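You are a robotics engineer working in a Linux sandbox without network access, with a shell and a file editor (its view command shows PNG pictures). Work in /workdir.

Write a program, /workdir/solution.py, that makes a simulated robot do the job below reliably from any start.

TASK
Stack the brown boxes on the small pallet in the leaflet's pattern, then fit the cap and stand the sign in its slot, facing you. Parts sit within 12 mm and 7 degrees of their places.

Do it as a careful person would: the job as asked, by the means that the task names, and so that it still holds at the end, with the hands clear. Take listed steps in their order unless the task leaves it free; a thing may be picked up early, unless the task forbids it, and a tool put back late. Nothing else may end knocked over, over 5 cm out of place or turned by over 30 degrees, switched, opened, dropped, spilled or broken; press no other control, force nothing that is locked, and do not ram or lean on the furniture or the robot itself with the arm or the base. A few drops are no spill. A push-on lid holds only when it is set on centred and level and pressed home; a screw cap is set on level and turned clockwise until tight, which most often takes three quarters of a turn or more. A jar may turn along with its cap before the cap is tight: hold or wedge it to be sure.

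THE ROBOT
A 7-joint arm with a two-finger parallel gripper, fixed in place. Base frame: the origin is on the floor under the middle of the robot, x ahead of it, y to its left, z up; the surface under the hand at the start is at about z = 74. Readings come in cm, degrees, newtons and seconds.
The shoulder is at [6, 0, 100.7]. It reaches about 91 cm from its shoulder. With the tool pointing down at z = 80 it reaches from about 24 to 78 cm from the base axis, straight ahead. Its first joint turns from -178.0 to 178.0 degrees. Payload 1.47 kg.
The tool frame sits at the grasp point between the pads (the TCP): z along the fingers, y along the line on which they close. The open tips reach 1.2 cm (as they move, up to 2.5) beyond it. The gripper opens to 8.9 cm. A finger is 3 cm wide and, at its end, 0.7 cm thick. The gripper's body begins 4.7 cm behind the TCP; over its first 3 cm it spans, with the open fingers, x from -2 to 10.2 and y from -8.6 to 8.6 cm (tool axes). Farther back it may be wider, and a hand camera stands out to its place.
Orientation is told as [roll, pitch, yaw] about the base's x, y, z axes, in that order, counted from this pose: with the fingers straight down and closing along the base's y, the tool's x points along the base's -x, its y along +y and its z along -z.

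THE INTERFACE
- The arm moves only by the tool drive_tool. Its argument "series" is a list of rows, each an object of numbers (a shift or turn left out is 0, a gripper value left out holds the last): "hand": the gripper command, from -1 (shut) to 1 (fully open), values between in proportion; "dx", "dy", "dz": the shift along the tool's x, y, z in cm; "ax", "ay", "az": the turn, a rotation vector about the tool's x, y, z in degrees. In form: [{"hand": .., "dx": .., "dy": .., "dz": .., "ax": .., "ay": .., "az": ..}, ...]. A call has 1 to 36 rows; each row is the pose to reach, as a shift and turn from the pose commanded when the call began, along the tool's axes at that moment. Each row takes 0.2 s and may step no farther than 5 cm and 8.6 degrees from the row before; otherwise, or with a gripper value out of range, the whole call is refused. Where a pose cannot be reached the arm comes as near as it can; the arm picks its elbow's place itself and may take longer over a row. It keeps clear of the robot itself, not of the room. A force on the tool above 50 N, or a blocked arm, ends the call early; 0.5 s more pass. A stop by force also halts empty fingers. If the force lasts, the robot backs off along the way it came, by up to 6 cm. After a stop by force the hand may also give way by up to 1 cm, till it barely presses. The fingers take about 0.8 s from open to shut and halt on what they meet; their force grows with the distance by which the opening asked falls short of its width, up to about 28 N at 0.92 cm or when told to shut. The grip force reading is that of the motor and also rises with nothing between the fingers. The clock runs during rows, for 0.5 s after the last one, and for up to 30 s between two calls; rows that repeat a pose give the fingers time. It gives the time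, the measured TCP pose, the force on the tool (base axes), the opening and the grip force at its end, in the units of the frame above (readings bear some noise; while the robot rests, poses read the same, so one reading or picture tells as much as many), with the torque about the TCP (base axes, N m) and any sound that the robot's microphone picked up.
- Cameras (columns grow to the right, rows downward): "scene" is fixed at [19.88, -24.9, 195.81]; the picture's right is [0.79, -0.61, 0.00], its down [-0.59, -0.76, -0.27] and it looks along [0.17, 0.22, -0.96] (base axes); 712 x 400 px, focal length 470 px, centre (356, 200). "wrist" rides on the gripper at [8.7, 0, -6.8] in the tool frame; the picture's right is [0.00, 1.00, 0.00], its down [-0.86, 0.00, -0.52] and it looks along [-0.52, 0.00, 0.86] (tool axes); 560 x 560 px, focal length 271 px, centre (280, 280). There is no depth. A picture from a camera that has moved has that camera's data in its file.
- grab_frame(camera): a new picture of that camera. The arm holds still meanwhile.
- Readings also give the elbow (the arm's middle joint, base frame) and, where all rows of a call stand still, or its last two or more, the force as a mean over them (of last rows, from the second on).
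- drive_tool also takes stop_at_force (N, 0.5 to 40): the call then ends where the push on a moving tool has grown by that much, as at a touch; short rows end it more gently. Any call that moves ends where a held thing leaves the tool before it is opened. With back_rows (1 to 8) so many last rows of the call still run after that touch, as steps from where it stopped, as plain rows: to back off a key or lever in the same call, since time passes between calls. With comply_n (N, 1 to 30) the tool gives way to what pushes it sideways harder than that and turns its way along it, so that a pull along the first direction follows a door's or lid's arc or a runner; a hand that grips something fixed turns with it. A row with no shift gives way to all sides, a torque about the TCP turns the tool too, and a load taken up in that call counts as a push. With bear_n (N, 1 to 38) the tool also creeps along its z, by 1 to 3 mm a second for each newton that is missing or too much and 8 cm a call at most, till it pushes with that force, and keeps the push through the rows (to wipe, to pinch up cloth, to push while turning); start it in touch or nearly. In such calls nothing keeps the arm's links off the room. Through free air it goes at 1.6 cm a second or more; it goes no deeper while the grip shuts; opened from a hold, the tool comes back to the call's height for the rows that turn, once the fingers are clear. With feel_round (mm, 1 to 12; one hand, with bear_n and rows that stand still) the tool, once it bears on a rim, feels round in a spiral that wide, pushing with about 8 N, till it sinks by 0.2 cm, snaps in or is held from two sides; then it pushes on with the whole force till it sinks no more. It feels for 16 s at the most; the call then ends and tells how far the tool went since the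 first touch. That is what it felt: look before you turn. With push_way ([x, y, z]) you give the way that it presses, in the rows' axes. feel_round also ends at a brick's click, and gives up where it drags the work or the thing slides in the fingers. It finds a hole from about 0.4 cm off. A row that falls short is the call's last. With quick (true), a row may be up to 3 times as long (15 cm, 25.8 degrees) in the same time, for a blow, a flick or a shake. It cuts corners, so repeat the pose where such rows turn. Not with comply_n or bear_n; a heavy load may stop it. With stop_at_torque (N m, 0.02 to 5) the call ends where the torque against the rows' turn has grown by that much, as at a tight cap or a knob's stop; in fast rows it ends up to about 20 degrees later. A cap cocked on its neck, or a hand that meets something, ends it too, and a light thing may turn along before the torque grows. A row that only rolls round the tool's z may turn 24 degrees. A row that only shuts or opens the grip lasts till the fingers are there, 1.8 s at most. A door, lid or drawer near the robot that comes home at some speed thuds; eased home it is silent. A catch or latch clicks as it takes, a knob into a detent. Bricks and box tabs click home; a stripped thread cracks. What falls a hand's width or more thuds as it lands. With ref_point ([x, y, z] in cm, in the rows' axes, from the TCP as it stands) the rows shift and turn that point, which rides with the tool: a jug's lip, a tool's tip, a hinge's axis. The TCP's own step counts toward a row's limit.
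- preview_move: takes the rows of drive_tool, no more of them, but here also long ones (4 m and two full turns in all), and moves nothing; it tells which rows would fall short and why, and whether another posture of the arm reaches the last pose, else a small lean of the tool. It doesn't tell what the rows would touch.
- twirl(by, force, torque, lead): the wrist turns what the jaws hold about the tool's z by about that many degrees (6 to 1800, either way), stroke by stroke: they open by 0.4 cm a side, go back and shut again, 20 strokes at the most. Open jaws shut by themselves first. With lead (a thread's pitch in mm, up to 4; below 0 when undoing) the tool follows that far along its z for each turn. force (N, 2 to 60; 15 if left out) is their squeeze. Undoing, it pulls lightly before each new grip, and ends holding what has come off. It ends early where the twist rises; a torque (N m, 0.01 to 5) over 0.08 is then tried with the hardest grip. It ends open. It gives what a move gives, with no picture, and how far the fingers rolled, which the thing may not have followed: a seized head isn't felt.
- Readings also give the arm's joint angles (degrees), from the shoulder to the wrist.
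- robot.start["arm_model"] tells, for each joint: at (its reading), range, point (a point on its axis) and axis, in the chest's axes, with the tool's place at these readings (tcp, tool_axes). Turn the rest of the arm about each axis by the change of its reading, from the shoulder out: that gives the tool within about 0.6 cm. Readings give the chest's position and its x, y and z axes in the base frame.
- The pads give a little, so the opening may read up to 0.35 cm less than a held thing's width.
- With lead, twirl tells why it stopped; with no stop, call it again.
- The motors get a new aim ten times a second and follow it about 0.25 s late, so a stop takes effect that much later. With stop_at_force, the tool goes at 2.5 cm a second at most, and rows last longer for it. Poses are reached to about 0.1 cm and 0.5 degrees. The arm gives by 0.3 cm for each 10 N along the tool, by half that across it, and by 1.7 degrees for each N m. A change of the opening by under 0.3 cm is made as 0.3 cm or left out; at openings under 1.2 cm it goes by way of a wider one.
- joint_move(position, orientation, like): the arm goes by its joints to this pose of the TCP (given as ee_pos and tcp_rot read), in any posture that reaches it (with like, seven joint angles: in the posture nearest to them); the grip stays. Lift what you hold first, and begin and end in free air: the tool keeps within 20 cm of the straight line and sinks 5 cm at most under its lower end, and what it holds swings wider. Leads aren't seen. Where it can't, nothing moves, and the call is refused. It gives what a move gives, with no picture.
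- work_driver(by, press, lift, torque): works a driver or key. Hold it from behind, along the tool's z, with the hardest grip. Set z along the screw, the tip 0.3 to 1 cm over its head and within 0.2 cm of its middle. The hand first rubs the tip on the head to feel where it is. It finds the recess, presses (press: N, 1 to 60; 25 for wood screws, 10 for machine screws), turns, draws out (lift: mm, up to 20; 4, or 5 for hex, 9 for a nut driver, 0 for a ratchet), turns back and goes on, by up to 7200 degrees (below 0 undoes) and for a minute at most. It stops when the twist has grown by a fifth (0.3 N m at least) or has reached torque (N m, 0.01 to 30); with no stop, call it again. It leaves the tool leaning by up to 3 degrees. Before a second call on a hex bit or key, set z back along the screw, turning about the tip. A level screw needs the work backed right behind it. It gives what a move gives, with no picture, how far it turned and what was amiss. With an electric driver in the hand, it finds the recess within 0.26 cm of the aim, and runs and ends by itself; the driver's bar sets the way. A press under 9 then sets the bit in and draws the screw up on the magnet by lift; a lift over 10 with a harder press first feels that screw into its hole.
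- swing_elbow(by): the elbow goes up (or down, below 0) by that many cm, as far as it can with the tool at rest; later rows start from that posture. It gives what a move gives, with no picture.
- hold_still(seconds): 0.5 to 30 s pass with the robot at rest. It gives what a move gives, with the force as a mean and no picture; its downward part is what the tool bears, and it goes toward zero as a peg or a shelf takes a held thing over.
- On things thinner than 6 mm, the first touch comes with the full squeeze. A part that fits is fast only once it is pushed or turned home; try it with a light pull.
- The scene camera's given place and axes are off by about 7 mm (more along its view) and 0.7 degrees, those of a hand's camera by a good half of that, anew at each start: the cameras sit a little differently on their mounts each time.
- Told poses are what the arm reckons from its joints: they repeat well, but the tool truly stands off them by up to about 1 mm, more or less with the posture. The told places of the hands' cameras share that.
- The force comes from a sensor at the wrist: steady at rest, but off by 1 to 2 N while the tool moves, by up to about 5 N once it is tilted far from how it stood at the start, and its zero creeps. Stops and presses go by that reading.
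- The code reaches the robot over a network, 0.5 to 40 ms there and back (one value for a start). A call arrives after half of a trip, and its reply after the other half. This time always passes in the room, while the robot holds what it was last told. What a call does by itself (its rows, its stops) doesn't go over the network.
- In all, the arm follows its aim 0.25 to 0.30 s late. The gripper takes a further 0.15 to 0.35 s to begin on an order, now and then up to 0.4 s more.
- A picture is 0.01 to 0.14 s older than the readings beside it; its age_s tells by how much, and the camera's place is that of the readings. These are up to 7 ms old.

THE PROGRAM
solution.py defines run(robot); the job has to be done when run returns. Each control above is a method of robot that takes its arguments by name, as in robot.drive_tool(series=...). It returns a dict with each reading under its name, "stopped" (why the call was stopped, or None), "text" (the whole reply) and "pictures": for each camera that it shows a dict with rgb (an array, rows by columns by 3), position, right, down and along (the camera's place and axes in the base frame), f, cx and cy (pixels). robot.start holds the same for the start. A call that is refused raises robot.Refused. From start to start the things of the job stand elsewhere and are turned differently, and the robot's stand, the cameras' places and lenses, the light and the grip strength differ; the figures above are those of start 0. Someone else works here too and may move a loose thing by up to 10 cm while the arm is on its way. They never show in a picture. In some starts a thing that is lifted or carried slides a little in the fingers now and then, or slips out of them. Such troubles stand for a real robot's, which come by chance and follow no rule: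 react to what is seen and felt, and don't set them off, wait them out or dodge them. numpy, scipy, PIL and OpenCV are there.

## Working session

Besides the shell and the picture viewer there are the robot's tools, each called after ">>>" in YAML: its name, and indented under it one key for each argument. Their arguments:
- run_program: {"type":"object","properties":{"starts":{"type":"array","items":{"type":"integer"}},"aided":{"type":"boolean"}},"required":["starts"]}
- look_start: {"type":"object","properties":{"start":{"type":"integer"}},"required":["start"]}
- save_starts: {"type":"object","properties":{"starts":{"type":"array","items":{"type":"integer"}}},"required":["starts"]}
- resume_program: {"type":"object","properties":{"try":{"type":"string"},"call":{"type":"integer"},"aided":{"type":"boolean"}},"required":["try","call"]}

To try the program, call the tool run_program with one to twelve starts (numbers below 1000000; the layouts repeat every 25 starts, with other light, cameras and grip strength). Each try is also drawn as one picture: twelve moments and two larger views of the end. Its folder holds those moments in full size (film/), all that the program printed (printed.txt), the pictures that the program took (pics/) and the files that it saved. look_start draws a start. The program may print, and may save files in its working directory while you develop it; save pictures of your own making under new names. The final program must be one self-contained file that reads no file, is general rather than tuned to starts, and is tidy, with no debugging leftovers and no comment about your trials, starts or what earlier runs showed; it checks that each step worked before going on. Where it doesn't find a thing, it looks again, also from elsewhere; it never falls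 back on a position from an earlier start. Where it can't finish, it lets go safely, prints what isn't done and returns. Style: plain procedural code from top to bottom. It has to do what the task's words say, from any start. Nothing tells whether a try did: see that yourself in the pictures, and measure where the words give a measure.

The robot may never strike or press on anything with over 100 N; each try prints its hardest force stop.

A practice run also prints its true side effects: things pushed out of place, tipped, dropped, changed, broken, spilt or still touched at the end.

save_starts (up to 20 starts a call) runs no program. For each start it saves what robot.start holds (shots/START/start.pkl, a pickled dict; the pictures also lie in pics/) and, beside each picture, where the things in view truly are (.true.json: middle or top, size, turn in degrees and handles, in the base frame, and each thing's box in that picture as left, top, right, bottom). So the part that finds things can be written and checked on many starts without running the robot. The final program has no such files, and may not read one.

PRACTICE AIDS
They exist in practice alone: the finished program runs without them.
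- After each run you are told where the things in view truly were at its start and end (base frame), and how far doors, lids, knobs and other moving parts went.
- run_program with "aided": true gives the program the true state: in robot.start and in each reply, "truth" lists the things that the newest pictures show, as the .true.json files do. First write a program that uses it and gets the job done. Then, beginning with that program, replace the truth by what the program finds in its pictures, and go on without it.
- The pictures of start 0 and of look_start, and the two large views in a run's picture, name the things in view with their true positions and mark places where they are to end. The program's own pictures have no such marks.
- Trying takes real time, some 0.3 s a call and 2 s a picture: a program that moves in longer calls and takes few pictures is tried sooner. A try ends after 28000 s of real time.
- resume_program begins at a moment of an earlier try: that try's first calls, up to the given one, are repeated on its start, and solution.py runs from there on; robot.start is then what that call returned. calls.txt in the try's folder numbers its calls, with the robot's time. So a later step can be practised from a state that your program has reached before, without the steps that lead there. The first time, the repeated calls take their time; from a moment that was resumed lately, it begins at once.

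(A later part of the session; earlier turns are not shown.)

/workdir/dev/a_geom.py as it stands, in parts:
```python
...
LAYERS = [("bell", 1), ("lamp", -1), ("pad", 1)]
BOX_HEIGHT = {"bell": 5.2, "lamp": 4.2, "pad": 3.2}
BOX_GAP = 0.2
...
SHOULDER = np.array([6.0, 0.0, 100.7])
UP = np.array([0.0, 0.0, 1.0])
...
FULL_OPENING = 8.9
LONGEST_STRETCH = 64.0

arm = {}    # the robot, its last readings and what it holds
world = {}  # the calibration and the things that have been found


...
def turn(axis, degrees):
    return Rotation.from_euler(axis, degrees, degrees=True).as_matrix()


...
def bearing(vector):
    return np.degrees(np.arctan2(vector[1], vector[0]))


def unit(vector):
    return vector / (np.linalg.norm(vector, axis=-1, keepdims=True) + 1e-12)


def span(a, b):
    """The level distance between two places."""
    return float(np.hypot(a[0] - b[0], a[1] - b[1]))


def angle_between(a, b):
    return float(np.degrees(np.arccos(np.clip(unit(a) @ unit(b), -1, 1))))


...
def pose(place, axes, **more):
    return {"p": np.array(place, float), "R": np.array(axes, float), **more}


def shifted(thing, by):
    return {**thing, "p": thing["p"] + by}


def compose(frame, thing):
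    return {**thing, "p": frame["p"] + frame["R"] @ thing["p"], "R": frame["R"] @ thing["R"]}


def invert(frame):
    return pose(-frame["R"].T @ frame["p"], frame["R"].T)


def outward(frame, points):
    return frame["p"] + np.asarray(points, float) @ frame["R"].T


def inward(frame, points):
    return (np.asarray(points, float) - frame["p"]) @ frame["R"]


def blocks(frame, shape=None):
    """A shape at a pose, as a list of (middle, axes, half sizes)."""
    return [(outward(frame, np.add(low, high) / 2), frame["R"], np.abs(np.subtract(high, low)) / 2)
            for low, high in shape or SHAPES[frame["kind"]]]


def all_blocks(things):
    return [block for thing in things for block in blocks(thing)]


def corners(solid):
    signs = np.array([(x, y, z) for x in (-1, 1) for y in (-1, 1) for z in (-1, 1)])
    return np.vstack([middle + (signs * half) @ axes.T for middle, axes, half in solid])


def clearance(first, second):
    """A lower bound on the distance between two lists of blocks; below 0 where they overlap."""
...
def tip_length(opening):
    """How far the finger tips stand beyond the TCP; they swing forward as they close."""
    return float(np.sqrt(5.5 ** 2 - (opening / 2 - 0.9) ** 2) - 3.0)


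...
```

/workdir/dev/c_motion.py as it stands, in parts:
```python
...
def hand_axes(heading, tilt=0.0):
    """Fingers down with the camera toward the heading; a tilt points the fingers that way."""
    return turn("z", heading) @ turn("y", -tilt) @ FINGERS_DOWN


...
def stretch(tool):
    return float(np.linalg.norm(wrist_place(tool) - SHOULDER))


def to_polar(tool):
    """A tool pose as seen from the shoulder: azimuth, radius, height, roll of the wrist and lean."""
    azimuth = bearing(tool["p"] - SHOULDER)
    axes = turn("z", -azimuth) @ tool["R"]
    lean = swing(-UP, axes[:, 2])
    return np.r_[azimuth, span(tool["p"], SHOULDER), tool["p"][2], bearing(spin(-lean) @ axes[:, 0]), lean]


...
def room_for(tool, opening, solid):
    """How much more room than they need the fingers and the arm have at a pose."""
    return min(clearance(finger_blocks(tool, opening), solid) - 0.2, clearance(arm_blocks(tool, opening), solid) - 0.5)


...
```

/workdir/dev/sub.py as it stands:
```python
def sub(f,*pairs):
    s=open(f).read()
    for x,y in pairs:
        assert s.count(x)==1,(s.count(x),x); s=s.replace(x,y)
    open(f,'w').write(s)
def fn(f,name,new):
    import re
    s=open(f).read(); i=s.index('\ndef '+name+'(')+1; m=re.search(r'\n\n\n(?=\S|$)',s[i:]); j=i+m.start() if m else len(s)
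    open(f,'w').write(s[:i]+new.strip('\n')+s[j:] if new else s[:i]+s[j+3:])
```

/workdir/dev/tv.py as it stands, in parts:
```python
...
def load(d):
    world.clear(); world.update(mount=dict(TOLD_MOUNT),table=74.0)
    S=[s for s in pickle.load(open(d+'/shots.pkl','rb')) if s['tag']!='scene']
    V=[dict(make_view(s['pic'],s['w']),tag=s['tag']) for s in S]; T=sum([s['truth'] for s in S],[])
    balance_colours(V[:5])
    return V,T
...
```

```bash
cd /workdir && cat dev/c_motion.py; cat dev/sub.py; cat dev/tv.py
```

```text
# ---------------------------------------------------------------- the arm's shape and reach

def hand_axes(heading, tilt=0.0):
    """Fingers down with the camera toward the heading; a tilt points the fingers that way."""
    return turn("z", heading) @ turn("y", -tilt) @ FINGERS_DOWN


def wrist_place(tool):
    along = tool["R"][:, 2]
    flange = tool["p"] - 24.7 * along - SHOULDER
    return SHOULDER + flange - 7.6 * unit(flange - along * (flange @ along))


def stretch(tool):
    return float(np.linalg.norm(wrist_place(tool) - SHOULDER))


def to_polar(tool):
    """A tool pose as seen from the shoulder: azimuth, radius, height, roll of the wrist and lean."""
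    azimuth = bearing(tool["p"] - SHOULDER)
    axes = turn("z", -azimuth) @ tool["R"]
    lean = swing(-UP, axes[:, 2])
    return np.r_[azimuth, span(tool["p"], SHOULDER), tool["p"][2], bearing(spin(-lean) @ axes[:, 0]), lean]


def from_polar(polar):
    azimuth, radius, height, roll = polar[:4]
    place = SHOULDER + turn("z", azimuth) @ (radius, 0, height - SHOULDER[2])
    return pose(place, turn("z", azimuth) @ spin(polar[4:]) @ hand_axes(roll))


def reachable(tool):
    return 16 < stretch(tool) < LONGEST_STRETCH and abs(to_polar(tool)[3]) < 150


def drawn_in(tool):
    """The pose, brought toward the shoulder as far as the arm's length demands."""
    while stretch(tool) > LONGEST_STRETCH + 0.2 and span(tool["p"], SHOULDER) > 20:
        tool = shifted(tool, 0.2 * unit((SHOULDER - tool["p"]) * (1, 1, 0)))
    return tool


def arm_blocks(tool, opening):
    """The hand without its finger tips, the camera, the wrist and the forearm."""
    wrist = wrist_place(tool)
    length = min(stretch(tool), 64.8)
    slope = np.arcsin((wrist - SHOULDER)[2] / length) - np.arccos(min(1, (length ** 2 + 347) / (70.24 * length)))
    forearm = pose(wrist, turn("z", bearing(wrist - SHOULDER)) @ turn("y", -np.degrees(slope)))
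    return (palm_blocks(tool, opening) + blocks(forearm, [((-35, -8, -5), (5, 8, 5))])
            + blocks(tool, [((6, -2.4, -11), (11.5, 2.4, -4.6)), ((0, -2, -16), (10, 2, -8)),
                            ((-4.8, -4.8, -30), (4.8, 4.8, -15))]))


def room_for(tool, opening, solid):
    """How much more room than they need the fingers and the arm have at a pose."""
    return min(clearance(finger_blocks(tool, opening), solid) - 0.2, clearance(arm_blocks(tool, opening), solid) - 0.5)


def others(*these):
    return [thing for thing in world["things"] if not any(thing is this for this in these)]


# ---------------------------------------------------------------- moving

def note(reply):
    """Keeps a reply's readings; raises where the held thing has left the fingers."""
    arm["tool"] = pose(reply["ee_pos"] + arm["offset"], turn("xyz", reply["tcp_rot"]) @ np.diag([-1.0, 1, -1]))
    arm.update(opening=reply["grip_width"], force=np.array(reply["wrist_force"]), joints=reply["joint angles"],
               stopped=reply["stopped"])
    held = arm["held"]
    if held:
        held.update(compose(arm["tool"], arm["grip"]))
        if arm["opening"] < arm["held_opening"] / 2:
            arm["held"] = None
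            held["lost"] = True
            raise RuntimeError(f"the {held['kind']} slipped out of the fingers")


def look():
    view = make_view(arm["robot"].grab_frame(camera="wrist")["pictures"]["wrist"], arm["opening"])
    arm["offset"] = arm["offset"] + 0.3 * (view["tool"]["p"] - arm["tool"]["p"])
    arm["tool"] = view["tool"]
    return view


def follow(path, **how):
    """Drives the tool through a list of poses; False where the robot stopped on the way."""
    base = arm["tool"]
    while path:
        rows = []
        for goal in path[:36]:
            step = compose(invert(base), goal)
            twist = spin_of(step["R"])
            if rows and np.linalg.norm(twist) > 165:
                break
            rows.append(dict(zip(("dx", "dy", "dz", "ax", "ay", "az"), np.r_[step["p"], twist].tolist())))
        note(arm["robot"].drive_tool(series=rows, **how))
        if arm["stopped"]:
            return False
        base, path = path[len(rows) - 1], path[len(rows):]
    return True


def line(start, goal, step=3.0):
    twist = spin_of(goal["R"] @ start["R"].T)
    count = int(max(np.linalg.norm(goal["p"] - start["p"]) / step, np.linalg.norm(twist) / 7)) + 1
    return [nudged(start, np.r_[goal["p"] - start["p"], twist] * (i + 1) / count) for i in range(count)]


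def move(goal, step=3.0, **how):
    return follow(line(arm["tool"], goal, step) + [goal], **how)


def settle(goal, within=0.05):
    """Takes up what a move has left of the way."""
    for _ in range(3):
        if np.linalg.norm(outward(goal, (0, 0, 5)) - outward(arm["tool"], (0, 0, 5))) > within:
            move(goal, stop_at_force=6)


def set_opening(opening):
    note(arm["robot"].drive_tool(series=[{"hand": float(np.clip(2 * opening / FULL_OPENING - 1, -1, 1))}]))


def joint_move(goal):
    azimuth, radius, _, roll = to_polar(goal)[:4]
    angles = Rotation.from_matrix(goal["R"] @ np.diag([-1.0, 1, -1])).as_euler("xyz", degrees=True)
    try:
        note(arm["robot"].joint_move(position=goal["p"].tolist(), orientation=angles.tolist(),
                                     like=[float(a) for a in (azimuth, radius - 50, 0, 170 - radius, 0, 60, -roll)]))
    except arm["robot"].Refused:
        return False
    return not arm["stopped"]


def polar_path(start, end):
    change = end - start
    length = np.hypot(np.radians(change[0]) * max(start[1], end[1]), np.hypot(change[1], change[2]))
    twist = max(abs(change[0] + change[3]), abs(change[0])) + np.linalg.norm(change[4:])
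    twist += abs(change[0]) * np.radians(max(np.linalg.norm(start[4:]), np.linalg.norm(end[4:]))) * (abs(change[3]) > 5)
    count = int(max(length / 4.0, twist / 7.5)) + 1
    return [drawn_in(from_polar(start + change * (i + 1) / count)) for i in range(count)]


def travel(goal):
    """Goes up, round the shoulder at the least height that clears everything, and down to the goal."""
    solid = all_blocks(others(arm["held"]))
    start, end = to_polar(arm["tool"]), to_polar(goal)

    def free(tool):
        moving = finger_blocks(tool, arm["opening"]) + arm_blocks(tool, arm["opening"])
        return clearance(moving + (blocks(compose(tool, arm["grip"])) if arm["held"] else []), solid) > 1.8

    high_start, high_end = start.copy(), end.copy()
    for height in max(start[2], end[2]) + np.arange(0, 30, 1.5):
        high_start[2] = high_end[2] = height
        across = polar_path(high_start, high_end)
        if all(free(tool) for tool in [drawn_in(from_polar(high_start))] + across):
            break
    else:
        raise RuntimeError("there is no free way for the arm")
    rise, sink = polar_path(start, high_start), polar_path(high_end, end)
    if not follow(rise + rise[-1:] + across + across[-1:] + sink + sink[-1:]):
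        move(drawn_in(pose(np.r_[arm["tool"]["p"][:2], height + 8], arm["tool"]["R"])))
        if not (joint_move(drawn_in(shifted(across[-1], 8 * UP))) and move(sink[-1])):
            raise RuntimeError("the arm did not get to its goal")


def rise(by, **how):
    start = to_polar(arm["tool"])
    path = polar_path(start, start + by * np.eye(7)[2])
    return follow(path + path[-1:], **how)


def viewpoint(target, roll=0.0, tilt=25.0, distance=27.0):
    """A pose from which the wrist camera has the target a little above the middle of its picture."""
    axes = hand_axes(bearing(target - SHOULDER) + roll, tilt)
    return drawn_in(pose(target - axes @ outward(TOLD_MOUNT, (0, -0.25 * distance, distance)), axes))


def look_from(tool):
    travel(tool)
    return look()


def sub(f,*pairs):
    s=open(f).read()
    for x,y in pairs:
        assert s.count(x)==1,(s.count(x),x); s=s.replace(x,y)
    open(f,'w').write(s)
def fn(f,name,new):
    import re
    s=open(f).read(); i=s.index('\ndef '+name+'(')+1; m=re.search(r'\n\n\n(?=\S|$)',s[i:]); j=i+m.start() if m else len(s)
    open(f,'w').write(s[:i]+new.strip('\n')+s[j:] if new else s[:i]+s[j+3:])
import sys,pickle,time,glob
exec(open('dev/a_geom.py').read()+open('dev/b_vision.py').read())
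np.set_printoptions(precision=2,suppress=True,linewidth=200)
NM={'bell':'bell box','lamp':'lamp box','pad':'pad box','pallet':'small pallet','cap':'pallet cap','sign':'header sign','leaflet':'leaflet'}
def err(t,T):
    c=[x for x in T if x['name']==NM[t['kind']]]
    if not c: return np.r_[t['p'][:2],bearing(t['R'][:,0])]
    x=min(c,key=lambda x:span(x['centre'],t['p'])); return np.r_[t['p'][:2]-x['centre'][:2],wrap(bearing(t['R'][:,0])-x['yaw'],180)]
def draw(view,things,s=2):
    im=cv2.resize((view['rgb']-8).clip(0,255).astype(np.uint8),None,fx=s,fy=s,interpolation=cv2.INTER_CUBIC)
    for t in things:
        P,N,Tg,n=edge_matches(t,view,0.2,[o for o in things if o is not t])
        for a,b in zip(project(view,P),Tg):
            cv2.circle(im,tuple(((b+.5)*s).astype(int).tolist()),1,(0,0,255),-1); cv2.circle(im,tuple(((a+.5)*s).astype(int).tolist()),1,(255,0,0),-1)
    return im
def load(d):
    world.clear(); world.update(mount=dict(TOLD_MOUNT),table=74.0)
    S=[s for s in pickle.load(open(d+'/shots.pkl','rb')) if s['tag']!='scene']
    V=[dict(make_view(s['pic'],s['w']),tag=s['tag']) for s in S]; T=sum([s['truth'] for s in S],[])
    balance_colours(V[:5])
    return V,T
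def detect(V,least=.45):
    sv=[v for v in V if v['tag']=='survey']; m=(40,0); r=95
    th=[find_pallet(sv,m,r),find_cap(sv,m,r)]
    for k in BOX_HEIGHT: th+=find_boxes(k,sv,m,r,least=least)
    return sv,th
if __name__=='__main__':
  for d in sys.argv[1:]:
    t0=time.time(); V,T=load(d); sv,th=detect(V)
    print(d,[t and round(t['score'],2) for t in th],round(time.time()-t0,1),world['brown'])
    th=[t for t in th if t]
    calibrate(th,[v for v in V if v['tag'] in('survey','cal')],(0.8,0.4,0.2,0.2))
    print('  again',[t and round(t['score'],2) for t in detect(V,.3)[1]])
    E=np.array([err(t,T) for t in th])
    print('  mount',world['mount']['p']-TOLD_MOUNT['p'],spin_of(world['mount']['R']@TOLD_MOUNT['R'].T),'table %.3f'%world['table'],'pal',E[0],'cap',E[1],'box mean',E[2:].mean(0),'max',abs(E[2:]).max(0),round(time.time()-t0,1))
    x=[find_sign(sv,(40,0),95,th),find_leaflet(sv,outward(th[0],(0,30,0)),65)]
    print('  ',[t and (t['kind'],round(t['score'],2),err(t,T)) for t in x],round(time.time()-t0,1))
    th+=[t for t in x if t]
    pickle.dump((th,dict(world)),open(d+'/fit.pkl','wb'))
```

View /workdir/start0/pics/000_scene.png

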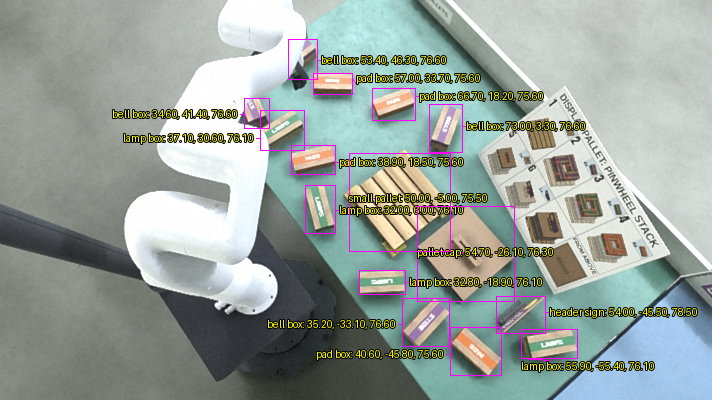

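```bash
cd /workdir && cat solution.py | head -120; cat dev/lib0.py; ls shots/0 shots/0/pics; cat shots/0/pics/*scene.true.json | head -60
```

```text
import numpy as np, json, pickle
from scipy.spatial.transform import Rotation as Rot
np.set_printoptions(precision=3,suppress=True,linewidth=200)
R0=np.diag([-1.,1,-1]); SH=np.array([6,0,100.7])
CP=np.array([8.65,0,-6.82]); CR=np.array([[0,1,0],[-0.8562,0,-0.5167],[-0.5167,0,0.8562]]).T
class G: pass
g=G(); g.shots=[]
def rpy(R): return Rot.from_matrix(R@R0.T).as_euler('xyz',degrees=True).tolist()
def rot(ax,a): return Rot.from_euler(ax,a,degrees=True).as_matrix()
def wrap(a,p=360): return (a+p/2)%p-p/2
def note(o):
    g.o=o; g.p=np.array(o['ee_pos']); g.R=rot('xyz',o['tcp_rot'])@R0; g.q=np.array(o['joint angles']); return o
def like(p,R):
    z=R[:,2]; F=p-24.7*z-SH; u=F-z*(F@z)
    az=np.degrees(np.arctan2(F[1],F[0]))
    Rl=rot('z',-az)@R
    return [az,0,0,100,0,70,float(np.clip(wrap(-np.degrees(np.arctan2(Rl[1,0],-Rl[1,1]))),-170,170))]
def jm(p,R):
    p=np.array(p,float)
    note(g.robot.joint_move(position=p.tolist(),orientation=rpy(R),like=like(p,R)))
def go(p,R=None,hand=None,step=3.,hold=1,**kw):
    p=np.array(p,float); R=g.R if R is None else R
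    d=g.R.T@(p-g.p); a=Rot.from_matrix(g.R.T@R).as_rotvec(degrees=True)
    n=int(max(1,np.ceil(np.linalg.norm(d)/step),np.ceil(np.linalg.norm(a)/8)))
    rows=[]
    for t in list(np.arange(1,n+1)/n)+[1]*hold:
        r=dict(zip(['dx','dy','dz','ax','ay','az'],map(float,np.r_[d*t,a*t])))
        if hand is not None: r['hand']=hand
        rows.append(r)
    return note(g.robot.drive_tool(series=rows,**kw))
def st(s):
    o=g.o; print(s,o['time'],g.p,o['tcp_rot'],'F',o['wrist_force'],'T',o['ft_torque'],'w',o['grip_width'],o['finger_force'],g.q,o['stopped'],list(o.get('pictures',{})))
def snap(tag,cam='wrist'):
    o=g.robot.grab_frame(camera=cam); w=o['pictures'][cam]
    Rt=np.array([w['right'],w['down'],w['along']]).T@CR.T
    if cam=='wrist': print('  snap',tag,'mount',Rt.T@(w['position']-g.p),Rot.from_matrix(g.R.T@Rt).as_rotvec(degrees=True),o['taken'])
    g.shots.append(dict(tag=tag,pic=w,truth=o.get('truth'),p=g.p,R=g.R,w=g.o['grip_width']))
    pickle.dump(g.shots,open('shots.pkl','wb'))
    return o.get('truth')
def find(T,name,p):
    return min([t for t in T if t['name']==name],key=lambda t:np.linalg.norm(np.array(t['centre'][:2])-p[:2]))
def down(h): return rot('z',h+180)@R0
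def pose(h,t): return rot('z',h)@rot('y',-t)@down(0)
def run(robot):
    g.robot=robot; note(robot.start)
    go(g.p,hand=-1,hold=0); st('shut')
    c=np.array([92.8,7.5,77.2]); u=rot('z',101)[:,0]; v=rot('z',11)[:,0]
    tip=c-1.0*u-0.8*v
    R=pose(-3,45)
    p=tip-R@[-1.0,0,2.45]
    jm(p+[-8,0,14],R); st('j')
    go(p+[0,0,1.5],R); st('over'); snap('over')
    go(p-[0,0,1],R,stop_at_force=3,step=.2); st('touch'); snap('t')
    go(g.p,R,bear_n=4,push_way=(R.T@[0,0,-1]).tolist(),hold=3); st('bear')
    go(g.p-3*u-2*v,R,bear_n=4,push_way=(R.T@[0,0,-1]).tolist(),step=.4); st('drag'); t=snap('d'); print(find(t,'pad box',c))
    go(g.p-5*u-3*v,R,bear_n=4,push_way=(R.T@[0,0,-1]).tolist(),step=.4); st('drag'); t=snap('d'); print(find(t,'pad box',c))
    go(g.p+[0,0,5],R); t=snap('d'); print(find(t,'pad box',c))
import numpy as np, json, pickle
from scipy.spatial.transform import Rotation as Rot
np.set_printoptions(precision=3,suppress=True,linewidth=200)
R0=np.diag([-1.,1,-1]); SH=np.array([6,0,100.7])
CP=np.array([8.65,0,-6.82]); CR=np.array([[0,1,0],[-0.8562,0,-0.5167],[-0.5167,0,0.8562]]).T
class G: pass
g=G(); g.shots=[]
def rpy(R): return Rot.from_matrix(R@R0.T).as_euler('xyz',degrees=True).tolist()
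def rot(ax,a): return Rot.from_euler(ax,a,degrees=True).as_matrix()
def wrap(a,p=360): return (a+p/2)%p-p/2
def note(o):
    g.o=o; g.p=np.array(o['ee_pos']); g.R=rot('xyz',o['tcp_rot'])@R0; g.q=np.array(o['joint angles']); return o
def like(p,R):
    z=R[:,2]; F=p-24.7*z-SH; u=F-z*(F@z)
    az=np.degrees(np.arctan2(F[1],F[0]))
    Rl=rot('z',-az)@R
    return [az,0,0,100,0,70,float(np.clip(wrap(-np.degrees(np.arctan2(Rl[1,0],-Rl[1,1]))),-170,170))]
def jm(p,R):
    p=np.array(p,float)
    note(g.robot.joint_move(position=p.tolist(),orientation=rpy(R),like=like(p,R)))
def go(p,R=None,hand=None,step=3.,hold=1,**kw):
    p=np.array(p,float); R=g.R if R is None else R
    d=g.R.T@(p-g.p); a=Rot.from_matrix(g.R.T@R).as_rotvec(degrees=True)
    n=int(max(1,np.ceil(np.linalg.norm(d)/step),np.ceil(np.linalg.norm(a)/8)))
    rows=[]
    for t in list(np.arange(1,n+1)/n)+[1]*hold:
        r=dict(zip(['dx','dy','dz','ax','ay','az'],map(float,np.r_[d*t,a*t])))
        if hand is not None: r['hand']=hand
        rows.append(r)
    return note(g.robot.drive_tool(series=rows,**kw))
def st(s):
    o=g.o; print(s,o['time'],g.p,o['tcp_rot'],'F',o['wrist_force'],'T',o['ft_torque'],'w',o['grip_width'],o['finger_force'],g.q,o['stopped'],list(o.get('pictures',{})))
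def snap(tag,cam='wrist'):
    o=g.robot.grab_frame(camera=cam); w=o['pictures'][cam]
    Rt=np.array([w['right'],w['down'],w['along']]).T@CR.T
    if cam=='wrist': print('  snap',tag,'mount',Rt.T@(w['position']-g.p),Rot.from_matrix(g.R.T@Rt).as_rotvec(degrees=True),o['taken'])
    g.shots.append(dict(tag=tag,pic=w,truth=o.get('truth'),p=g.p,R=g.R,w=g.o['grip_width']))
    pickle.dump(g.shots,open('shots.pkl','wb'))
    return o.get('truth')
def find(T,name,p):
    return min([t for t in T if t['name']==name],key=lambda t:np.linalg.norm(np.array(t['centre'][:2])-p[:2]))
def down(h): return rot('z',h+180)@R0
shots/0:
pics
start.pkl

shots/0/pics:
000_scene.json
000_scene.png
000_scene.true.json
000_wrist.json
000_wrist.png
000_wrist.true.json
{"time_s": 0.0, "things": [{"name": "bell box", "centre": [73.0, 3.3, 76.6], "size": [11.0, 5.0, 5.2], "yaw": -149.0, "tilt": 0, "foot_top_z": [74.0, 79.2], "box": [429, 104, 462, 152]}, {"name": "bell box", "centre": [53.4, 46.3, 76.6], "size": [11.0, 5.0, 5.2], "yaw": -176.0, "tilt": 0, "foot_top_z": [74.0, 79.2], "box": [288, 39, 317, 79]}, {"name": "bell box", "centre": [35.2, -33.1, 76.6], "size": [11.0, 5.0, 5.2], "yaw": 7.0, "tilt": 0, "foot_top_z": [74.0, 79.2], "box": [402, 298, 449, 346]}, {"name": "bell box", "centre": [34.6, 41.4, 76.6], "size": [11.0, 5.0, 5.2], "yaw": -104.0, "tilt": 0, "foot_top_z": [74.0, 79.2], "box": [244, 98, 269, 128]}, {"name": "lamp box", "centre": [32.0, 6.0, 76.1], "size": [11.0, 5.0, 4.2], "yaw": -112.0, "tilt": 0, "foot_top_z": [74.0, 78.2], "box": [305, 185, 335, 233]}, {"name": "lamp box", "centre": [37.1, 30.6, 76.1], "size": [11.0, 5.0, 4.2], "yaw": -3.0, "tilt": 0, "foot_top_z": [74.0, 78.2], "box": [260, 110, 304, 150]}, {"name": "lamp box", "centre": [32.8, -18.9, 76.1], "size": [11.0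, 5.0, 4.2], "yaw": 145.0, "tilt": 0, "foot_top_z": [74.0, 78.2], "box": [359, 270, 405, 294]}, {"name": "lamp box", "centre": [55.9, -55.4, 76.1], "size": [11.0, 5.0, 4.2], "yaw": -28.0, "tilt": 0, "foot_top_z": [74.0, 78.2], "box": [521, 329, 577, 358]}, {"name": "pad box", "centre": [38.9, 18.5, 75.6], "size": [11.0, 5.0, 3.2], "yaw": -23.0, "tilt": 0, "foot_top_z": [74.0, 77.2], "box": [291, 145, 335, 174]}, {"name": "pad box", "centre": [66.7, 18.2, 75.6], "size": [11.0, 5.0, 3.2], "yaw": -16.0, "tilt": 0, "foot_top_z": [74.0, 77.2], "box": [372, 88, 415, 120]}, {"name": "pad box", "centre": [57.0, 33.7, 75.6], "size": [11.0, 5.0, 3.2], "yaw": 141.0, "tilt": 0, "foot_top_z": [74.0, 77.2], "box": [313, 73, 352, 94]}, {"name": "pad box", "centre": [40.6, -45.8, 75.6], "size": [11.0, 5.0, 3.2], "yaw": 100.0, "tilt": 0, "foot_top_z": [74.0, 77.2], "box": [450, 327, 501, 375]}, {"name": "pallet cap", "centre": [54.7, -26.1, 76.3], "size": [17.5, 17.5, 4.7], "yaw": -89.0, "tilt": 0, "foot_top_z": [74.0, 78.7], "box": [417, 206, 514, 301]}, {"name": "header sign", "centre": [54.0, -45.5, 78.5], "size": [13.0, 0.4, 8.2], "yaw": 0.0, "tilt": 0, "foot_top_z": [74.4, 82.6], "box": [496, 296, 545, 333]}, {"name": "small pallet", "centre": [50.0, -5.0, 75.5], "size": [19.0, 19.0, 3.0], "yaw": -90.0, "tilt": 0, "foot_top_z": [74.0, 77.0], "box": [349, 153, 450, 251]}]}
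```

```bash
cd /workdir && python3 -c "
import pickle,numpy as np,cv2
S=pickle.load(open('runs/005_start0/shots.pkl','rb'))
print([(i,s['tag']) for i,s in enumerate(S)])
ims=[cv2.resize(np.asarray(s['pic']['rgb']),(400,400),interpolation=cv2.INTER_AREA) for s in S if s['tag']!='scene'][:12]
while len(ims)%4: ims.append(ims[0]*0)
cv2.imwrite('pics/m.png',np.vstack([np.hstack(ims[i:i+4]) for i in range(0,len(ims),4)])[...,::-1])
"; cat survey.txt | head -40; ls pics runs/005_start0
```

```text
[(0, 'a'), (1, 'b'), (2, 'hover'), (3, 'down'), (4, 'shut'), (5, 'held'), (6, 'over'), (7, 'placed'), (8, 'hover'), (9, 'down'), (10, 'shut'), (11, 'held'), (12, 'over'), (13, 'placed'), (14, 'hover'), (15, 'down'), (16, 'shut'), (17, 'held'), (18, 'over'), (19, 'placed')]
== 0 [42.58, 29.54, 103.29] [0.0, 0.0, 0.0] [38.4, -1.7, 0.5, 108.0, 0.0, 73.7, -141.1] [-0.0, 0.0, 100.7] cam [ 19.88 -24.9  195.81] [ 0.1664  0.2163 -0.962 ] 469.7 (400, 712, 3) 271.0
    bell box [73.0, 3.3, 76.6] [11.0, 5.0, 5.2] -149.0 0 [74.0, 79.2] r=67.1
    bell box [53.4, 46.3, 76.6] [11.0, 5.0, 5.2] -176.0 0 [74.0, 79.2] r=66.3
    bell box [35.2, -33.1, 76.6] [11.0, 5.0, 5.2] 7.0 0 [74.0, 79.2] r=44.1
    bell box [34.6, 41.4, 76.6] [11.0, 5.0, 5.2] -104.0 0 [74.0, 79.2] r=50.3
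    lamp box [32.0, 6.0, 76.1] [11.0, 5.0, 4.2] -112.0 0 [74.0, 78.2] r=26.7
    lamp box [37.1, 30.6, 76.1] [11.0, 5.0, 4.2] -3.0 0 [74.0, 78.2] r=43.6
    lamp box [32.8, -18.9, 76.1] [11.0, 5.0, 4.2] 145.0 0 [74.0, 78.2] r=32.8
    lamp box [55.9, -55.4, 76.1] [11.0, 5.0, 4.2] -28.0 0 [74.0, 78.2] r=74.6
    pad box [38.9, 18.5, 75.6] [11.0, 5.0, 3.2] -23.0 0 [74.0, 77.2] r=37.7
    pad box [66.7, 18.2, 75.6] [11.0, 5.0, 3.2] -16.0 0 [74.0, 77.2] r=63.4
    pad box [57.0, 33.7, 75.6] [11.0, 5.0, 3.2] 141.0 0 [74.0, 77.2] r=61.1
    pad box [40.6, -45.8, 75.6] [11.0, 5.0, 3.2] 100.0 0 [74.0, 77.2] r=57.4
    pallet cap [54.7, -26.1, 76.3] [17.5, 17.5, 4.7] -89.0 0 [74.0, 78.7] r=55.3
    header sign [54.0, -45.5, 78.5] [13.0, 0.4, 8.2] 0.0 0 [74.4, 82.6] r=66.1
    small pallet [50.0, -5.0, 75.5] [19.0, 19.0, 3.0] -90.0 0 [74.0, 77.0] r=44.3
== 1 [45.99, -5.38, 103.88] [0.0, 0.0, 0.1] [-95.1, -48.6, 61.1, 117.1, 41.1, 91.3, 136.1] [0.01, -0.0, 100.71] cam [ 36.75   7.06 197.67] [ 0.0047  0.1613 -0.9869] 417.4 (400, 712, 3) 271.0
    bell box [39.9, 19.1, 76.6] [11.0, 5.0, 5.2] 154.0 0 [74.0, 79.2] r=38.9
    bell box [32.7, 63.6, 76.6] [11.0, 5.0, 5.2] 82.0 0 [74.0, 79.2] r=69.0
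    bell box [62.1, 0.4, 76.6] [11.0, 5.0, 5.2] -135.0 0 [74.0, 79.2] r=56.1
    bell box [2.0, 61.1, 76.6] [11.0, 5.0, 5.2] 23.0 0 [74.0, 79.2] r=61.2
    lamp box [26.9, 31.3, 76.1] [11.0, 5.0, 4.2] -27.0 0 [74.0, 78.2] r=37.6
    lamp box [13.7, 53.8, 76.1] [11.0, 5.0, 4.2] -16.0 0 [74.0, 78.2] r=54.3
    lamp box [51.4, 10.6, 76.1] [11.0, 5.0, 4.2] 49.0 0 [74.0, 78.2] r=46.6
    lamp box [73.9, -15.0, 76.1] [11.0, 5.0, 4.2] 51.0 0 [74.0, 78.2] r=69.5
    pad box [34.8, 42.4, 75.6] [11.0, 5.0, 3.2] 28.0 0 [74.0, 77.2] r=51.3
    pad box [59.7, 57.4, 75.6] [11.0, 5.0, 3.2] 169.0 0 [74.0, 77.2] r=78.6
    pad box [19.3, 68.2, 75.6] [11.0, 5.0, 3.2] -166.0 0 [74.0, 77.2] r=69.5
    pad box [92.8, 7.5, 75.6] [11.0, 5.0, 3.2] 101.0 0 [74.0, 77.2] r=87.1
    pallet cap [72.1, 21.6, 76.3] [17.5, 17.5, 4.7] -138.0 0 [74.0, 78.7] r=69.5
    header sign [81.0, 9.6, 78.5] [13.0, 0.4, 8.2] 45.0 0 [74.4, 82.6] r=75.6
== 2 [49.11, -3.53, 102.69] [0.0, 0.0, 0.0] [81.6, -36.6, -67.9, 114.5, -33.8, 82.6, -156.6] [-0.01, -0.0, 100.7] cam [  6.23  -5.62 190.06] [ 0.3063 -0.0202 -0.9517] 527.2 (400, 712, 3) 271.0
    bell box [37.2, 3.2, 76.6] [11.0, 5.0, 5.2] 11.0 0 [74.0, 79.2] r=31.4
    bell box [50.9, 20.0, 76.6] [11.0, 5.0, 5.2] -177.0 0 [74.0, 79.2] r=49.2
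    bell box [31.4, -31.1, 76.6] [11.0, 5.0, 5.2] 60.0 0 [74.0, 79.2] r=40.2
    bell box [35.3, 37.0, 76.6] [11.0, 5.0, 5.2] 68.0 0 [74.0, 79.2] r=47.2
    lamp box [65.8, 4.3, 76.1] [11.0, 5.0, 4.2] -177.0 0 [74.0, 78.2] r=60.0
    lamp box [36.5, 22.6, 76.1] [11.0, 5.0, 4.2] -102.0 0 [74.0, 78.2] r=38.0
    lamp box [32.9, -8.7, 76.1] [11.0, 5.0, 4.2] -90.0 0 [74.0, 78.2] r=28.3
    lamp box [41.3, -65.1, 76.1] [11.0, 5.0, 4.2] -168.0 0 [74.0, 78.2] r=74.1
pics:
m.png
sheet0.png
sheet12.png
sheet18.png
sheet24.png
sheet6.png

runs/005_start0:
calls.txt
film
film.png
pics
printed.txt
shots.pkl
solution.py
```

View /workdir/pics/m.png

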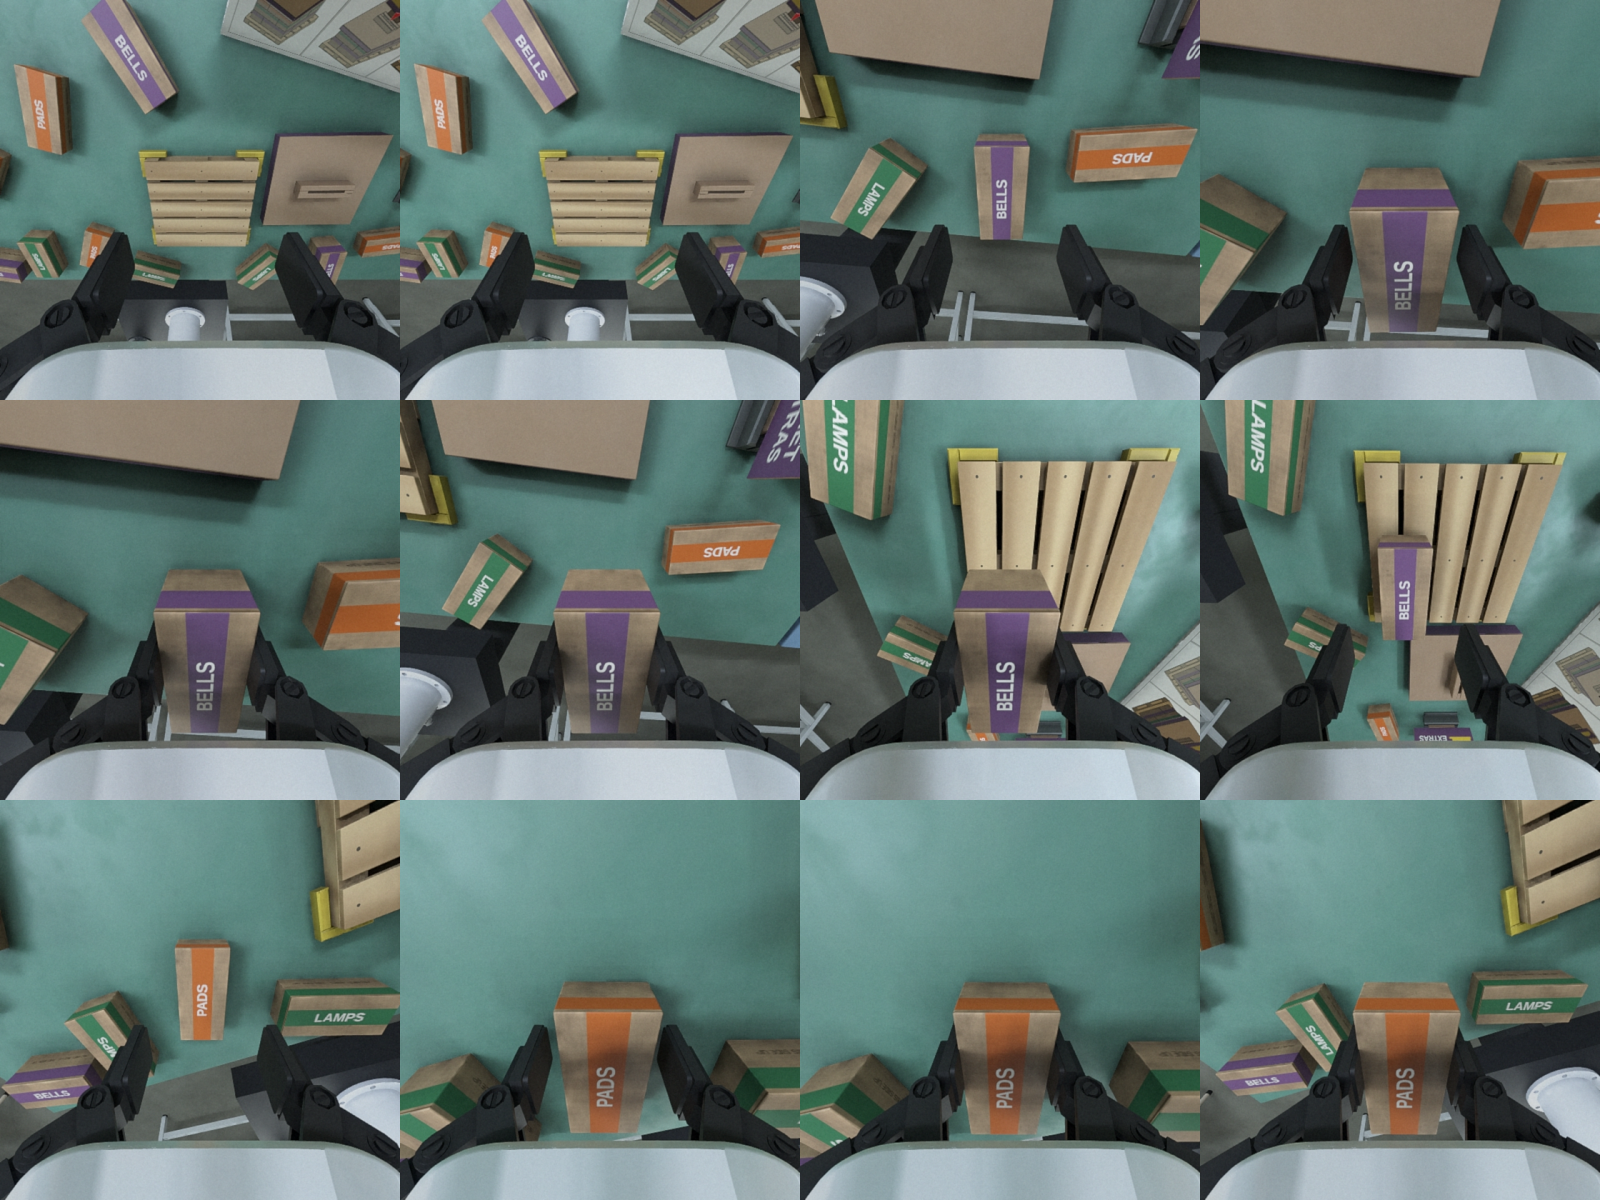

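```bash
cd /workdir && python3 -c "
import pickle
s=pickle.load(open('shots/0/start.pkl','rb'))
print([j['range'] for j in s['arm_model']['joints']] if 'joints' in s['arm_model'] else s['arm_model'])
"
cat > dev/d_plan.py <<'EOF'
# ---------------------------------------------------------------- planning

def of_kind(*kinds):
    return [thing for thing in world["things"] if thing["kind"] in kinds]


def both_ways(goal):
    return [goal, {**goal, "R": goal["R"] @ turn("z", 180)}]


def miss(thing, goal):
    """How far the worst corner of a thing is from its place, whichever way round it stands."""
    points = corners(blocks(thing))
    return min(np.linalg.norm(outward(way, inward(thing, points)) - points, axis=1).max() for way in both_ways(goal))


def stack_places():
    """The boxes' places, in an order in which only the last of a layer has a neighbour beside the fingers."""
    pallet = of_kind("pallet")[0]
    places, floor = [], 0.0
    for kind, side in LAYERS:
        for quarter in range(4):
            axes = pallet["R"] @ turn("z", 90 * side * (quarter + 1))
            middle = (side * (2.5 + BOX_GAP / 2), -5.5 - BOX_GAP / 2, floor + BOX_HEIGHT[kind] / 2)
            places.append(pose(pallet["p"] + axes @ middle, axes, kind=kind, aside=axes @ (0.5 * side, -0.5, 0)))
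        floor += BOX_HEIGHT[kind]
    return places


def handle_of(thing):
    """The block that a thing is held by, and which of its axes is nearest to upright."""
    middle, axes, half = blocks(thing)[1 if thing["kind"] == "cap" else 0]
    return middle, axes, half, int(np.abs(axes[2]).argmax())


def fits(tool, opening, solid):
    return reachable(tool) and room_for(tool, opening, solid) > 0


def grips(thing, extra=()):
    """The tool poses that can take a thing by two upright faces, the handiest first."""
    middle, axes, half, upright = handle_of(thing)
    up = axes[:, upright] * np.sign(axes[2, upright])
    solid = obstacles(thing) + all_blocks([thing, *extra])
    choices = [(abs(tilt - 1) / 10 + abs(offset) * 0.7, tilt, offset)
               for tilt in (0, 12, -12, 24, -24, 35, -35, 45, -45, 55) for offset in (0, 1.9, -1.9, 3.4, -3.4)]
    for cost, tilt, offset in sorted(choices):
        for across, way in [(axis, way) for axis in range(3) if axis != upright and half[axis] < 3.5 for way in (1, -1)]:
            along, width, slant = 3 - across - upright, 2 * half[across], np.sin(np.radians(tilt))
            if abs(offset) > half[along] - 1.2:
                continue
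            ahead = way * axes[:, along]
            tool_axes = np.column_stack([ahead, np.cross(ahead, up), -up]) @ turn("y", tilt)
            depth = min(2.5 + abs(slant), 2 * half[upright] - 0.55) - 1.55 * abs(slant)
            tips = middle + (half[upright] - depth) * up + (offset + 1.2 * slant) * ahead
            tool = pose(tips - tip_length(width) * tool_axes[:, 2], tool_axes)
            for spare in (2.0, 1.2):
                if fits(tool, width + spare, solid):
                    yield {**tool, "width": width, "opening": width + spare, "cost": cost - spare}
                    break


def plan_carry(thing, goals):
    """The handiest pair of a grip and a goal at which that grip can let the thing go, or None."""
    solid = obstacles(thing)
    best, least = None, np.inf
    for grip in grips(thing):
        if grip["cost"] > least:
            break
        for rank, goal in enumerate(goals):
            tool = compose(goal, compose(invert(thing), grip))
            cost = grip["cost"] + 0.02 * rank + sum((to_polar(end)[3] / 130) ** 4 for end in (grip, tool))
            if cost < least and fits(tool, grip["width"] + RELEASE + 0.4, solid):
                best, least = (grip, goal), cost
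    return best


def on_table(thing):
    points = inward(of_kind("pallet")[0], corners(blocks(thing)))[:, :2]
    return bool((points > world["area"][0]).all() and (points < world["area"][1]).all())


def free_spots(thing, stances=(np.eye(3),), count=24):
    """Poses on the table with room all round and away from the pallet, the nearest first."""
    solid = all_blocks(others(thing)) + blocks(of_kind("pallet")[0], [((-14, -14, -3), (14, 14, 20))])
    places = [(azimuth, SHOULDER + turn("z", azimuth) @ (radius, 0, 0))
              for radius in range(34, 68, 3) for azimuth in np.arange(-100, 101, 170 / radius)]
    spots = []
    for azimuth, place in sorted(places, key=lambda entry: span(entry[1], thing["p"])):
        for axes in [turn("z", azimuth + yaw) @ stance for yaw in range(0, 360, 45) for stance in stances]:
            spot = pose(place, axes, kind=thing["kind"])
            spot["p"][2] += world["table"] - corners(blocks(spot))[:, 2].min()
            if on_table(spot) and clearance(blocks(spot), solid) > 3:
                spots.append(spot)
        if len(spots) >= count:
            break
    return spots


def pressing_poses(thing):
    """Poses in which the shut finger tips bear on a thing's top, each with the point that they touch."""
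    middle, axes, half, upright = handle_of(thing)
    narrow, long = sorted((axis for axis in range(3) if axis != upright), key=lambda axis: half[axis])
    for roll, tilt in ((0, 30), (0, 45), (0, 55), (25, 50), (-25, 50), (0, 5), (90, 25), (-90, 25), (50, 25), (-50, 25)):
        tool_axes = hand_axes(bearing(middle - SHOULDER) + roll, tilt)
        for along in (0, 0.25, -0.25):
            for across in (0, 0.55, -0.55):
                point = middle + half[upright] * UP + along * half[long] * axes[:, long] + across * half[narrow] * axes[:, narrow]
                yield pose(point - tool_axes @ (-1.3, 0, tip_length(0)), tool_axes), point


def plan_drag(thing):
    """A pressing pose and the shortest chain of shifts to where the thing is easy to grip, or None."""
    solid = all_blocks(others(thing))
    room = min(1.0, clearance(blocks(thing), solid) - 0.05)
    _, axes, half = blocks(thing)[0]
    steps = [(1, 0), (-1, 0), (0, 1), (0, -1), (1, 1), (1, -1), (-1, 1), (-1, -1)]
    grid = 2.0 * turn("z", bearing(thing["p"] - SHOULDER))[:, :2]
    easy = {(0, 0): False}
    for tool, point in pressing_poses(thing):
        # A step must leave the load's line inside the thing's foot, or it would tip.
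        lever = TABLE_FRICTION * (point[2] - world["table"])
        loads = [0.8 * (point - thing["p"]) * (1, 1, 0) + lever * unit(grid @ step) for step in steps]
        safe = [step for step, load in zip(steps, loads) if (np.abs(load @ axes) < half - 0.4).all()]
        ways = {(0, 0): []}
        queue = [(0, 0)] if fits(tool, 0, solid) else []
        for cell in queue:
            if cell not in easy:
                beyond = shifted(thing, grid @ cell + 0.75 * grid[:, 0])
                easy[cell] = all(next(grips(there), {"cost": 9})["cost"] < 1 for there in (beyond, shifted(thing, grid @ cell)))
            if easy[cell]:
                return tool, ways[cell]
            for step in safe:
                new = (cell[0] + step[0], cell[1] + step[1])
                if new not in ways and len(ways[cell]) < 16:
                    ways[new] = ways[cell] + [grid @ new]
                    moved = shifted(thing, grid @ new)
                    if on_table(moved) and clearance(blocks(moved), solid) > room and fits(shifted(tool, grid @ new), 0, solid):
                        queue.append(new)
    return None


def lies_over(thing, place):
    """Whether a thing is in the way of something that is lifted from a place or lowered to it."""
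    return any(clearance(blocks(thing), blocks(shifted(place, height * UP))) < -0.7 for height in range(1, 16, 2))


def hemmed_in(box, place):
    """Whether filling a place would leave no room to grip a box that can be gripped now."""
    return span(box["p"], place["p"]) < 22 and not any(grips(box, [place])) and any(grips(box))


EOF
python3 - <<'EOF'
import sys; sys.path.insert(0,'dev')
from sub import *
sub('dev/a_geom.py',("LONGEST_STRETCH = 64.0\n","LONGEST_STRETCH = 64.0\nRELEASE = 1.2\nHOVER = 9.0\nTABLE_FRICTION = 0.55\n"))
fn('dev/c_motion.py','others','''
def others(this):
    """All the known things but this one, which may be a moved copy or None."""
    return [thing for thing in world["things"] if thing["name"] != (this or {}).get("name") and not thing.get("lost")]


def obstacles(this):
    return all_blocks(others(this)) + [(np.array([0, 0, world["table"] - 5]), np.eye(3), np.array([150, 150, 5]))]
''')
fn('dev/c_motion.py','reachable','''
def reachable(tool):
    return 16 < stretch(tool) < LONGEST_STRETCH and tool["R"][2, 2] < -0.5 and abs(to_polar(tool)[3]) < 150
''')
EOF
cat > dev/tp.py <<'EOF'
import sys,pickle,time,glob,json
exec(''.join(open('dev/'+f+'.py').read() for f in ('a_geom','b_vision','c_motion','d_plan')))
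np.set_printoptions(precision=1,suppress=True,linewidth=200)
K={'bell box':'bell','lamp box':'lamp','pad box':'pad','small pallet':'pallet','pallet cap':'cap','header sign':'sign','leaflet':'leaflet'}
def layout(n):
    T=sum([json.load(open(f))['things'] for f in glob.glob(f'shots/{n}/pics/*.true.json')],[])
    th=[]
    for t in T:
        k=K.get(t['name'])
        if not k or k=='leaflet' or any(span(x['p'],t['centre'])<.5 for x in th): continue
        z={'pallet':77,'cap':76.4,'sign':82.6}.get(k,t['centre'][2])
        th.append(pose([*t['centre'][:2],z],turn('z',t['yaw']+(90 if k=='pallet' else 0)),kind=k))
    world.clear(); world.update(things=th,table=74.)
    if not of_kind('pallet'):
        s=of_kind('sign')[0]; R=s['R']@turn('z',-90); th.append(pose(s['p']-R@[40.5,4,5.6],R,kind='pallet'))
    else: of_kind('pallet')[0]['R']=of_kind('pallet')[0]['R']@turn('z',-90)
    P=of_kind('pallet')[0]
    if not of_kind('sign'): th.append(compose(P,pose([40.5,4,5.6],turn('z',90),kind='sign')))
    s=of_kind('sign')[0]; th.append(pose(s['p']-8.6*UP,s['R'],kind='holder'))
    for i,t in enumerate(th): t['name']=i
    pts=inward(P,corners(all_blocks(th)))[:,:2]; world['area']=pts.min(0)-.5,pts.max(0)+.5
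def bring(b,goals,log):
    p=plan_carry(b,goals); tag=''
    if not p: p=plan_carry(b,free_spots(b)); tag='R'
    if p:
        g=p[0]; t=angle_between(g['R'][:,2],-UP)
        log.append(f"{tag}{b['kind'][0]}"+(f"t{t:.0f}" if t>1 else '')+('n' if g['opening']-g['width']<1.5 else '')); b.update(p=p[1]['p'],R=p[1]['R']); return True
    d=plan_drag(b)
    if not d: log.append('FAIL %s %s'%(b['kind'],b['p'])); return False
    log.append(f"D{b['kind'][0]}{span(b['p'],SHOULDER):.0f}/{len(d[1])}/t{angle_between(d[0]['R'][:,2],-UP):.0f}"); b['p']=b['p']+d[1][:5][-1]; return True
if __name__=='__main__':
  for n in map(int,sys.argv[1:]) if sys.argv[1:] else range(25):
    t0=time.time(); layout(n); log=[]; S=stack_places(); ok=True
    for s in S:
        for _ in range(8):
            if not ok or any(miss(b,s)<.1 for b in of_kind(s['kind'])): break
            loose=[b for b in of_kind(*BOX_HEIGHT) if not any(miss(b,x)<.1 for x in S)]
            hem=[b['name'] for b in loose if hemmed_in(b,s)]
            c=sorted([b for b in loose if b['kind']==s['kind']],key=lambda b:(b['name'] not in hem,-span(b['p'],SHOULDER)))
            if not c: world['things'].append({**s,'name':len(world['things'])}); log.append('-'); break
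            b=next((b for b in c if plan_carry(b,both_ways(s))),c[0])
            o=[x for x in loose if x['name'] in hem and x is not b]
            ok=bring(o[0],[],log) if o else bring(b,both_ways(s),log)
    P=of_kind('pallet')[0]
    bring(of_kind('cap')[0],both_ways({**shifted(P,12.9*UP),'kind':'cap'}),log)
    bring(of_kind('sign')[0],[{**shifted(P,21.2*UP),'kind':'sign'}],log)
    print(n,' '.join(log),round(time.time()-t0,1),world['area'][0],world['area'][1])
EOF
python3 dev/tp.py
```

```text
{'at': [38.45, -1.69, 0.49, 107.97, 0.0, 73.75, -141.09], 'range': [[-175.0, 175.0], [-116.0, 118.0], [-175.0, 175.0], [-3.0, 181.0], [-175.0, 175.0], [-95.0, 178.0], [-175.0, 175.0]], 'point': [[6.0, 0.0, 0.0], [6.0, 0.0, 0.0], [5.32, -0.54, 29.29], [9.4, 2.76, 29.44], [36.66, 24.79, 27.28], [36.66, 24.79, 27.28], [42.57, 29.56, 17.58]], 'axis': [[0.0, 0.0, 1.0], [-0.6218, 0.7832, 0.0], [-0.0232, -0.0184, 0.9996], [-0.6285, 0.7778, -0.0003], [0.7467, 0.6033, -0.2803], [-0.6285, 0.7778, -0.0003], [-0.0001, -0.0005, -1.0]], 'slides': [False, False, False, False, False, False, False], 'tcp': [42.57, 29.55, 2.6], 'tool_axes': [[-1.0, -0.0006, 0.0001], [-0.0006, 1.0, -0.0005], [-0.0001, -0.0005, -1.0]]}
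0 b b b b lt12 l l l p p p p c s 0.3 [-54.7 -23.6] [55.7 29.5]
1 b b b b l l l l pt45 p p FAIL pad [92.8  7.5 75.6] c st24 0.5 [-56.7 -24.6] [56.8 28.4]
2 b b b b lt35 l l l p p p p c st12 0.3 [-58.5 -24. ] [54.2 21.9]
3 b b b b l l l l p p p Dp81/6/t30 p c s 0.5 [-56.3 -22.2] [56.3 19.5]
4 b b Rpn b b l l l Dl80/11/t30 Dl79/6/t30 l p p p p c s 1.4 [-49.9 -25.5] [54.1 24.3]
5 b b b b l l lt24 l p p p p c s 0.5 [-57.3 -24.6] [53.3 18.4]
6 b b b b l ln l l pt24 p p p c s 0.3 [-56.9 -25. ] [55.6 27.3]
7 b b b Db80/10/t30 Db78/5/t30 b l l l l p p p Dp80/5/t30 p c st12 2.3 [-54.6 -24.6] [52.7 25.2]
8 b b b b lt45 l l Dl78/3/t30 lt12 p p pn p c st12 0.5 [-58.1 -23.6] [54.4 20.7]
9 b b b FAIL bell [71.1 42.5 76.6] c s 1.0 [-60.3 -24.6] [56.5 22.5]
10 bt12 b b b l l l l pt24 pt24 p pt12n c s 0.7 [-58.4 -25.2] [56.3 21.1]
11 b b b b lt12 l l l pt12 p p p c st12 0.3 [-58.1 -23.3] [56.4 22.2]
12 b b b b lt24 l l l pt12 p p p c st35 0.3 [-51.7 -23.2] [50.  27.3]
13 bt12 b b b l l l l pt24 p p p c s 0.5 [-57.6 -22.3] [55.1 21.3]
14 b b b b l l l Dl74/6/t30 l pt12n p p pt12 c st12 1.2 [-56.5 -23.3] [57.6 16.2]
15 b b b b l l l Dl77/4/t30 l pt35 p p p c s 0.7 [-56.2 -23. ] [53.3 27.8]
16 bt45 b b b lt24 lt24 l l p p p p c st35 0.3 [-54.9 -23.9] [51.6 29.6]
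17 bt24 b b b l l l l p p p Dp82/4/t30 pt12 c st12 0.4 [-57.2 -23.2] [54.5 16.2]
18 b b b Db73/3/t30 b lt24n l l l p p p p c st24 0.5 [-55.7 -22.8] [55.8 20.8]
19 bt12 b b b l l l l p p p p c s 0.3 [-57.4 -23.7] [53.9 24.4]
20 bt35 b b b l l l l pt12 p p p c st24 0.3 [-57.7 -23.6] [55.3 21.1]
21 b b b b lt24 ln l l pt12 p p p c s 0.4 [-54.8 -21.9] [57.9 26.9]
22 b b Rl b b l l l l p p p p c s 0.6 [-57.6 -23.3] [56.  23.5]
23 b b b b lt24 l l l p p p p c s 0.3 [-58.4 -23.5] [52.  19.1]
24 b b b b lt12 l l l p p p p c s 0.6 [-57.4 -22.7] [51.1 18.2]
```

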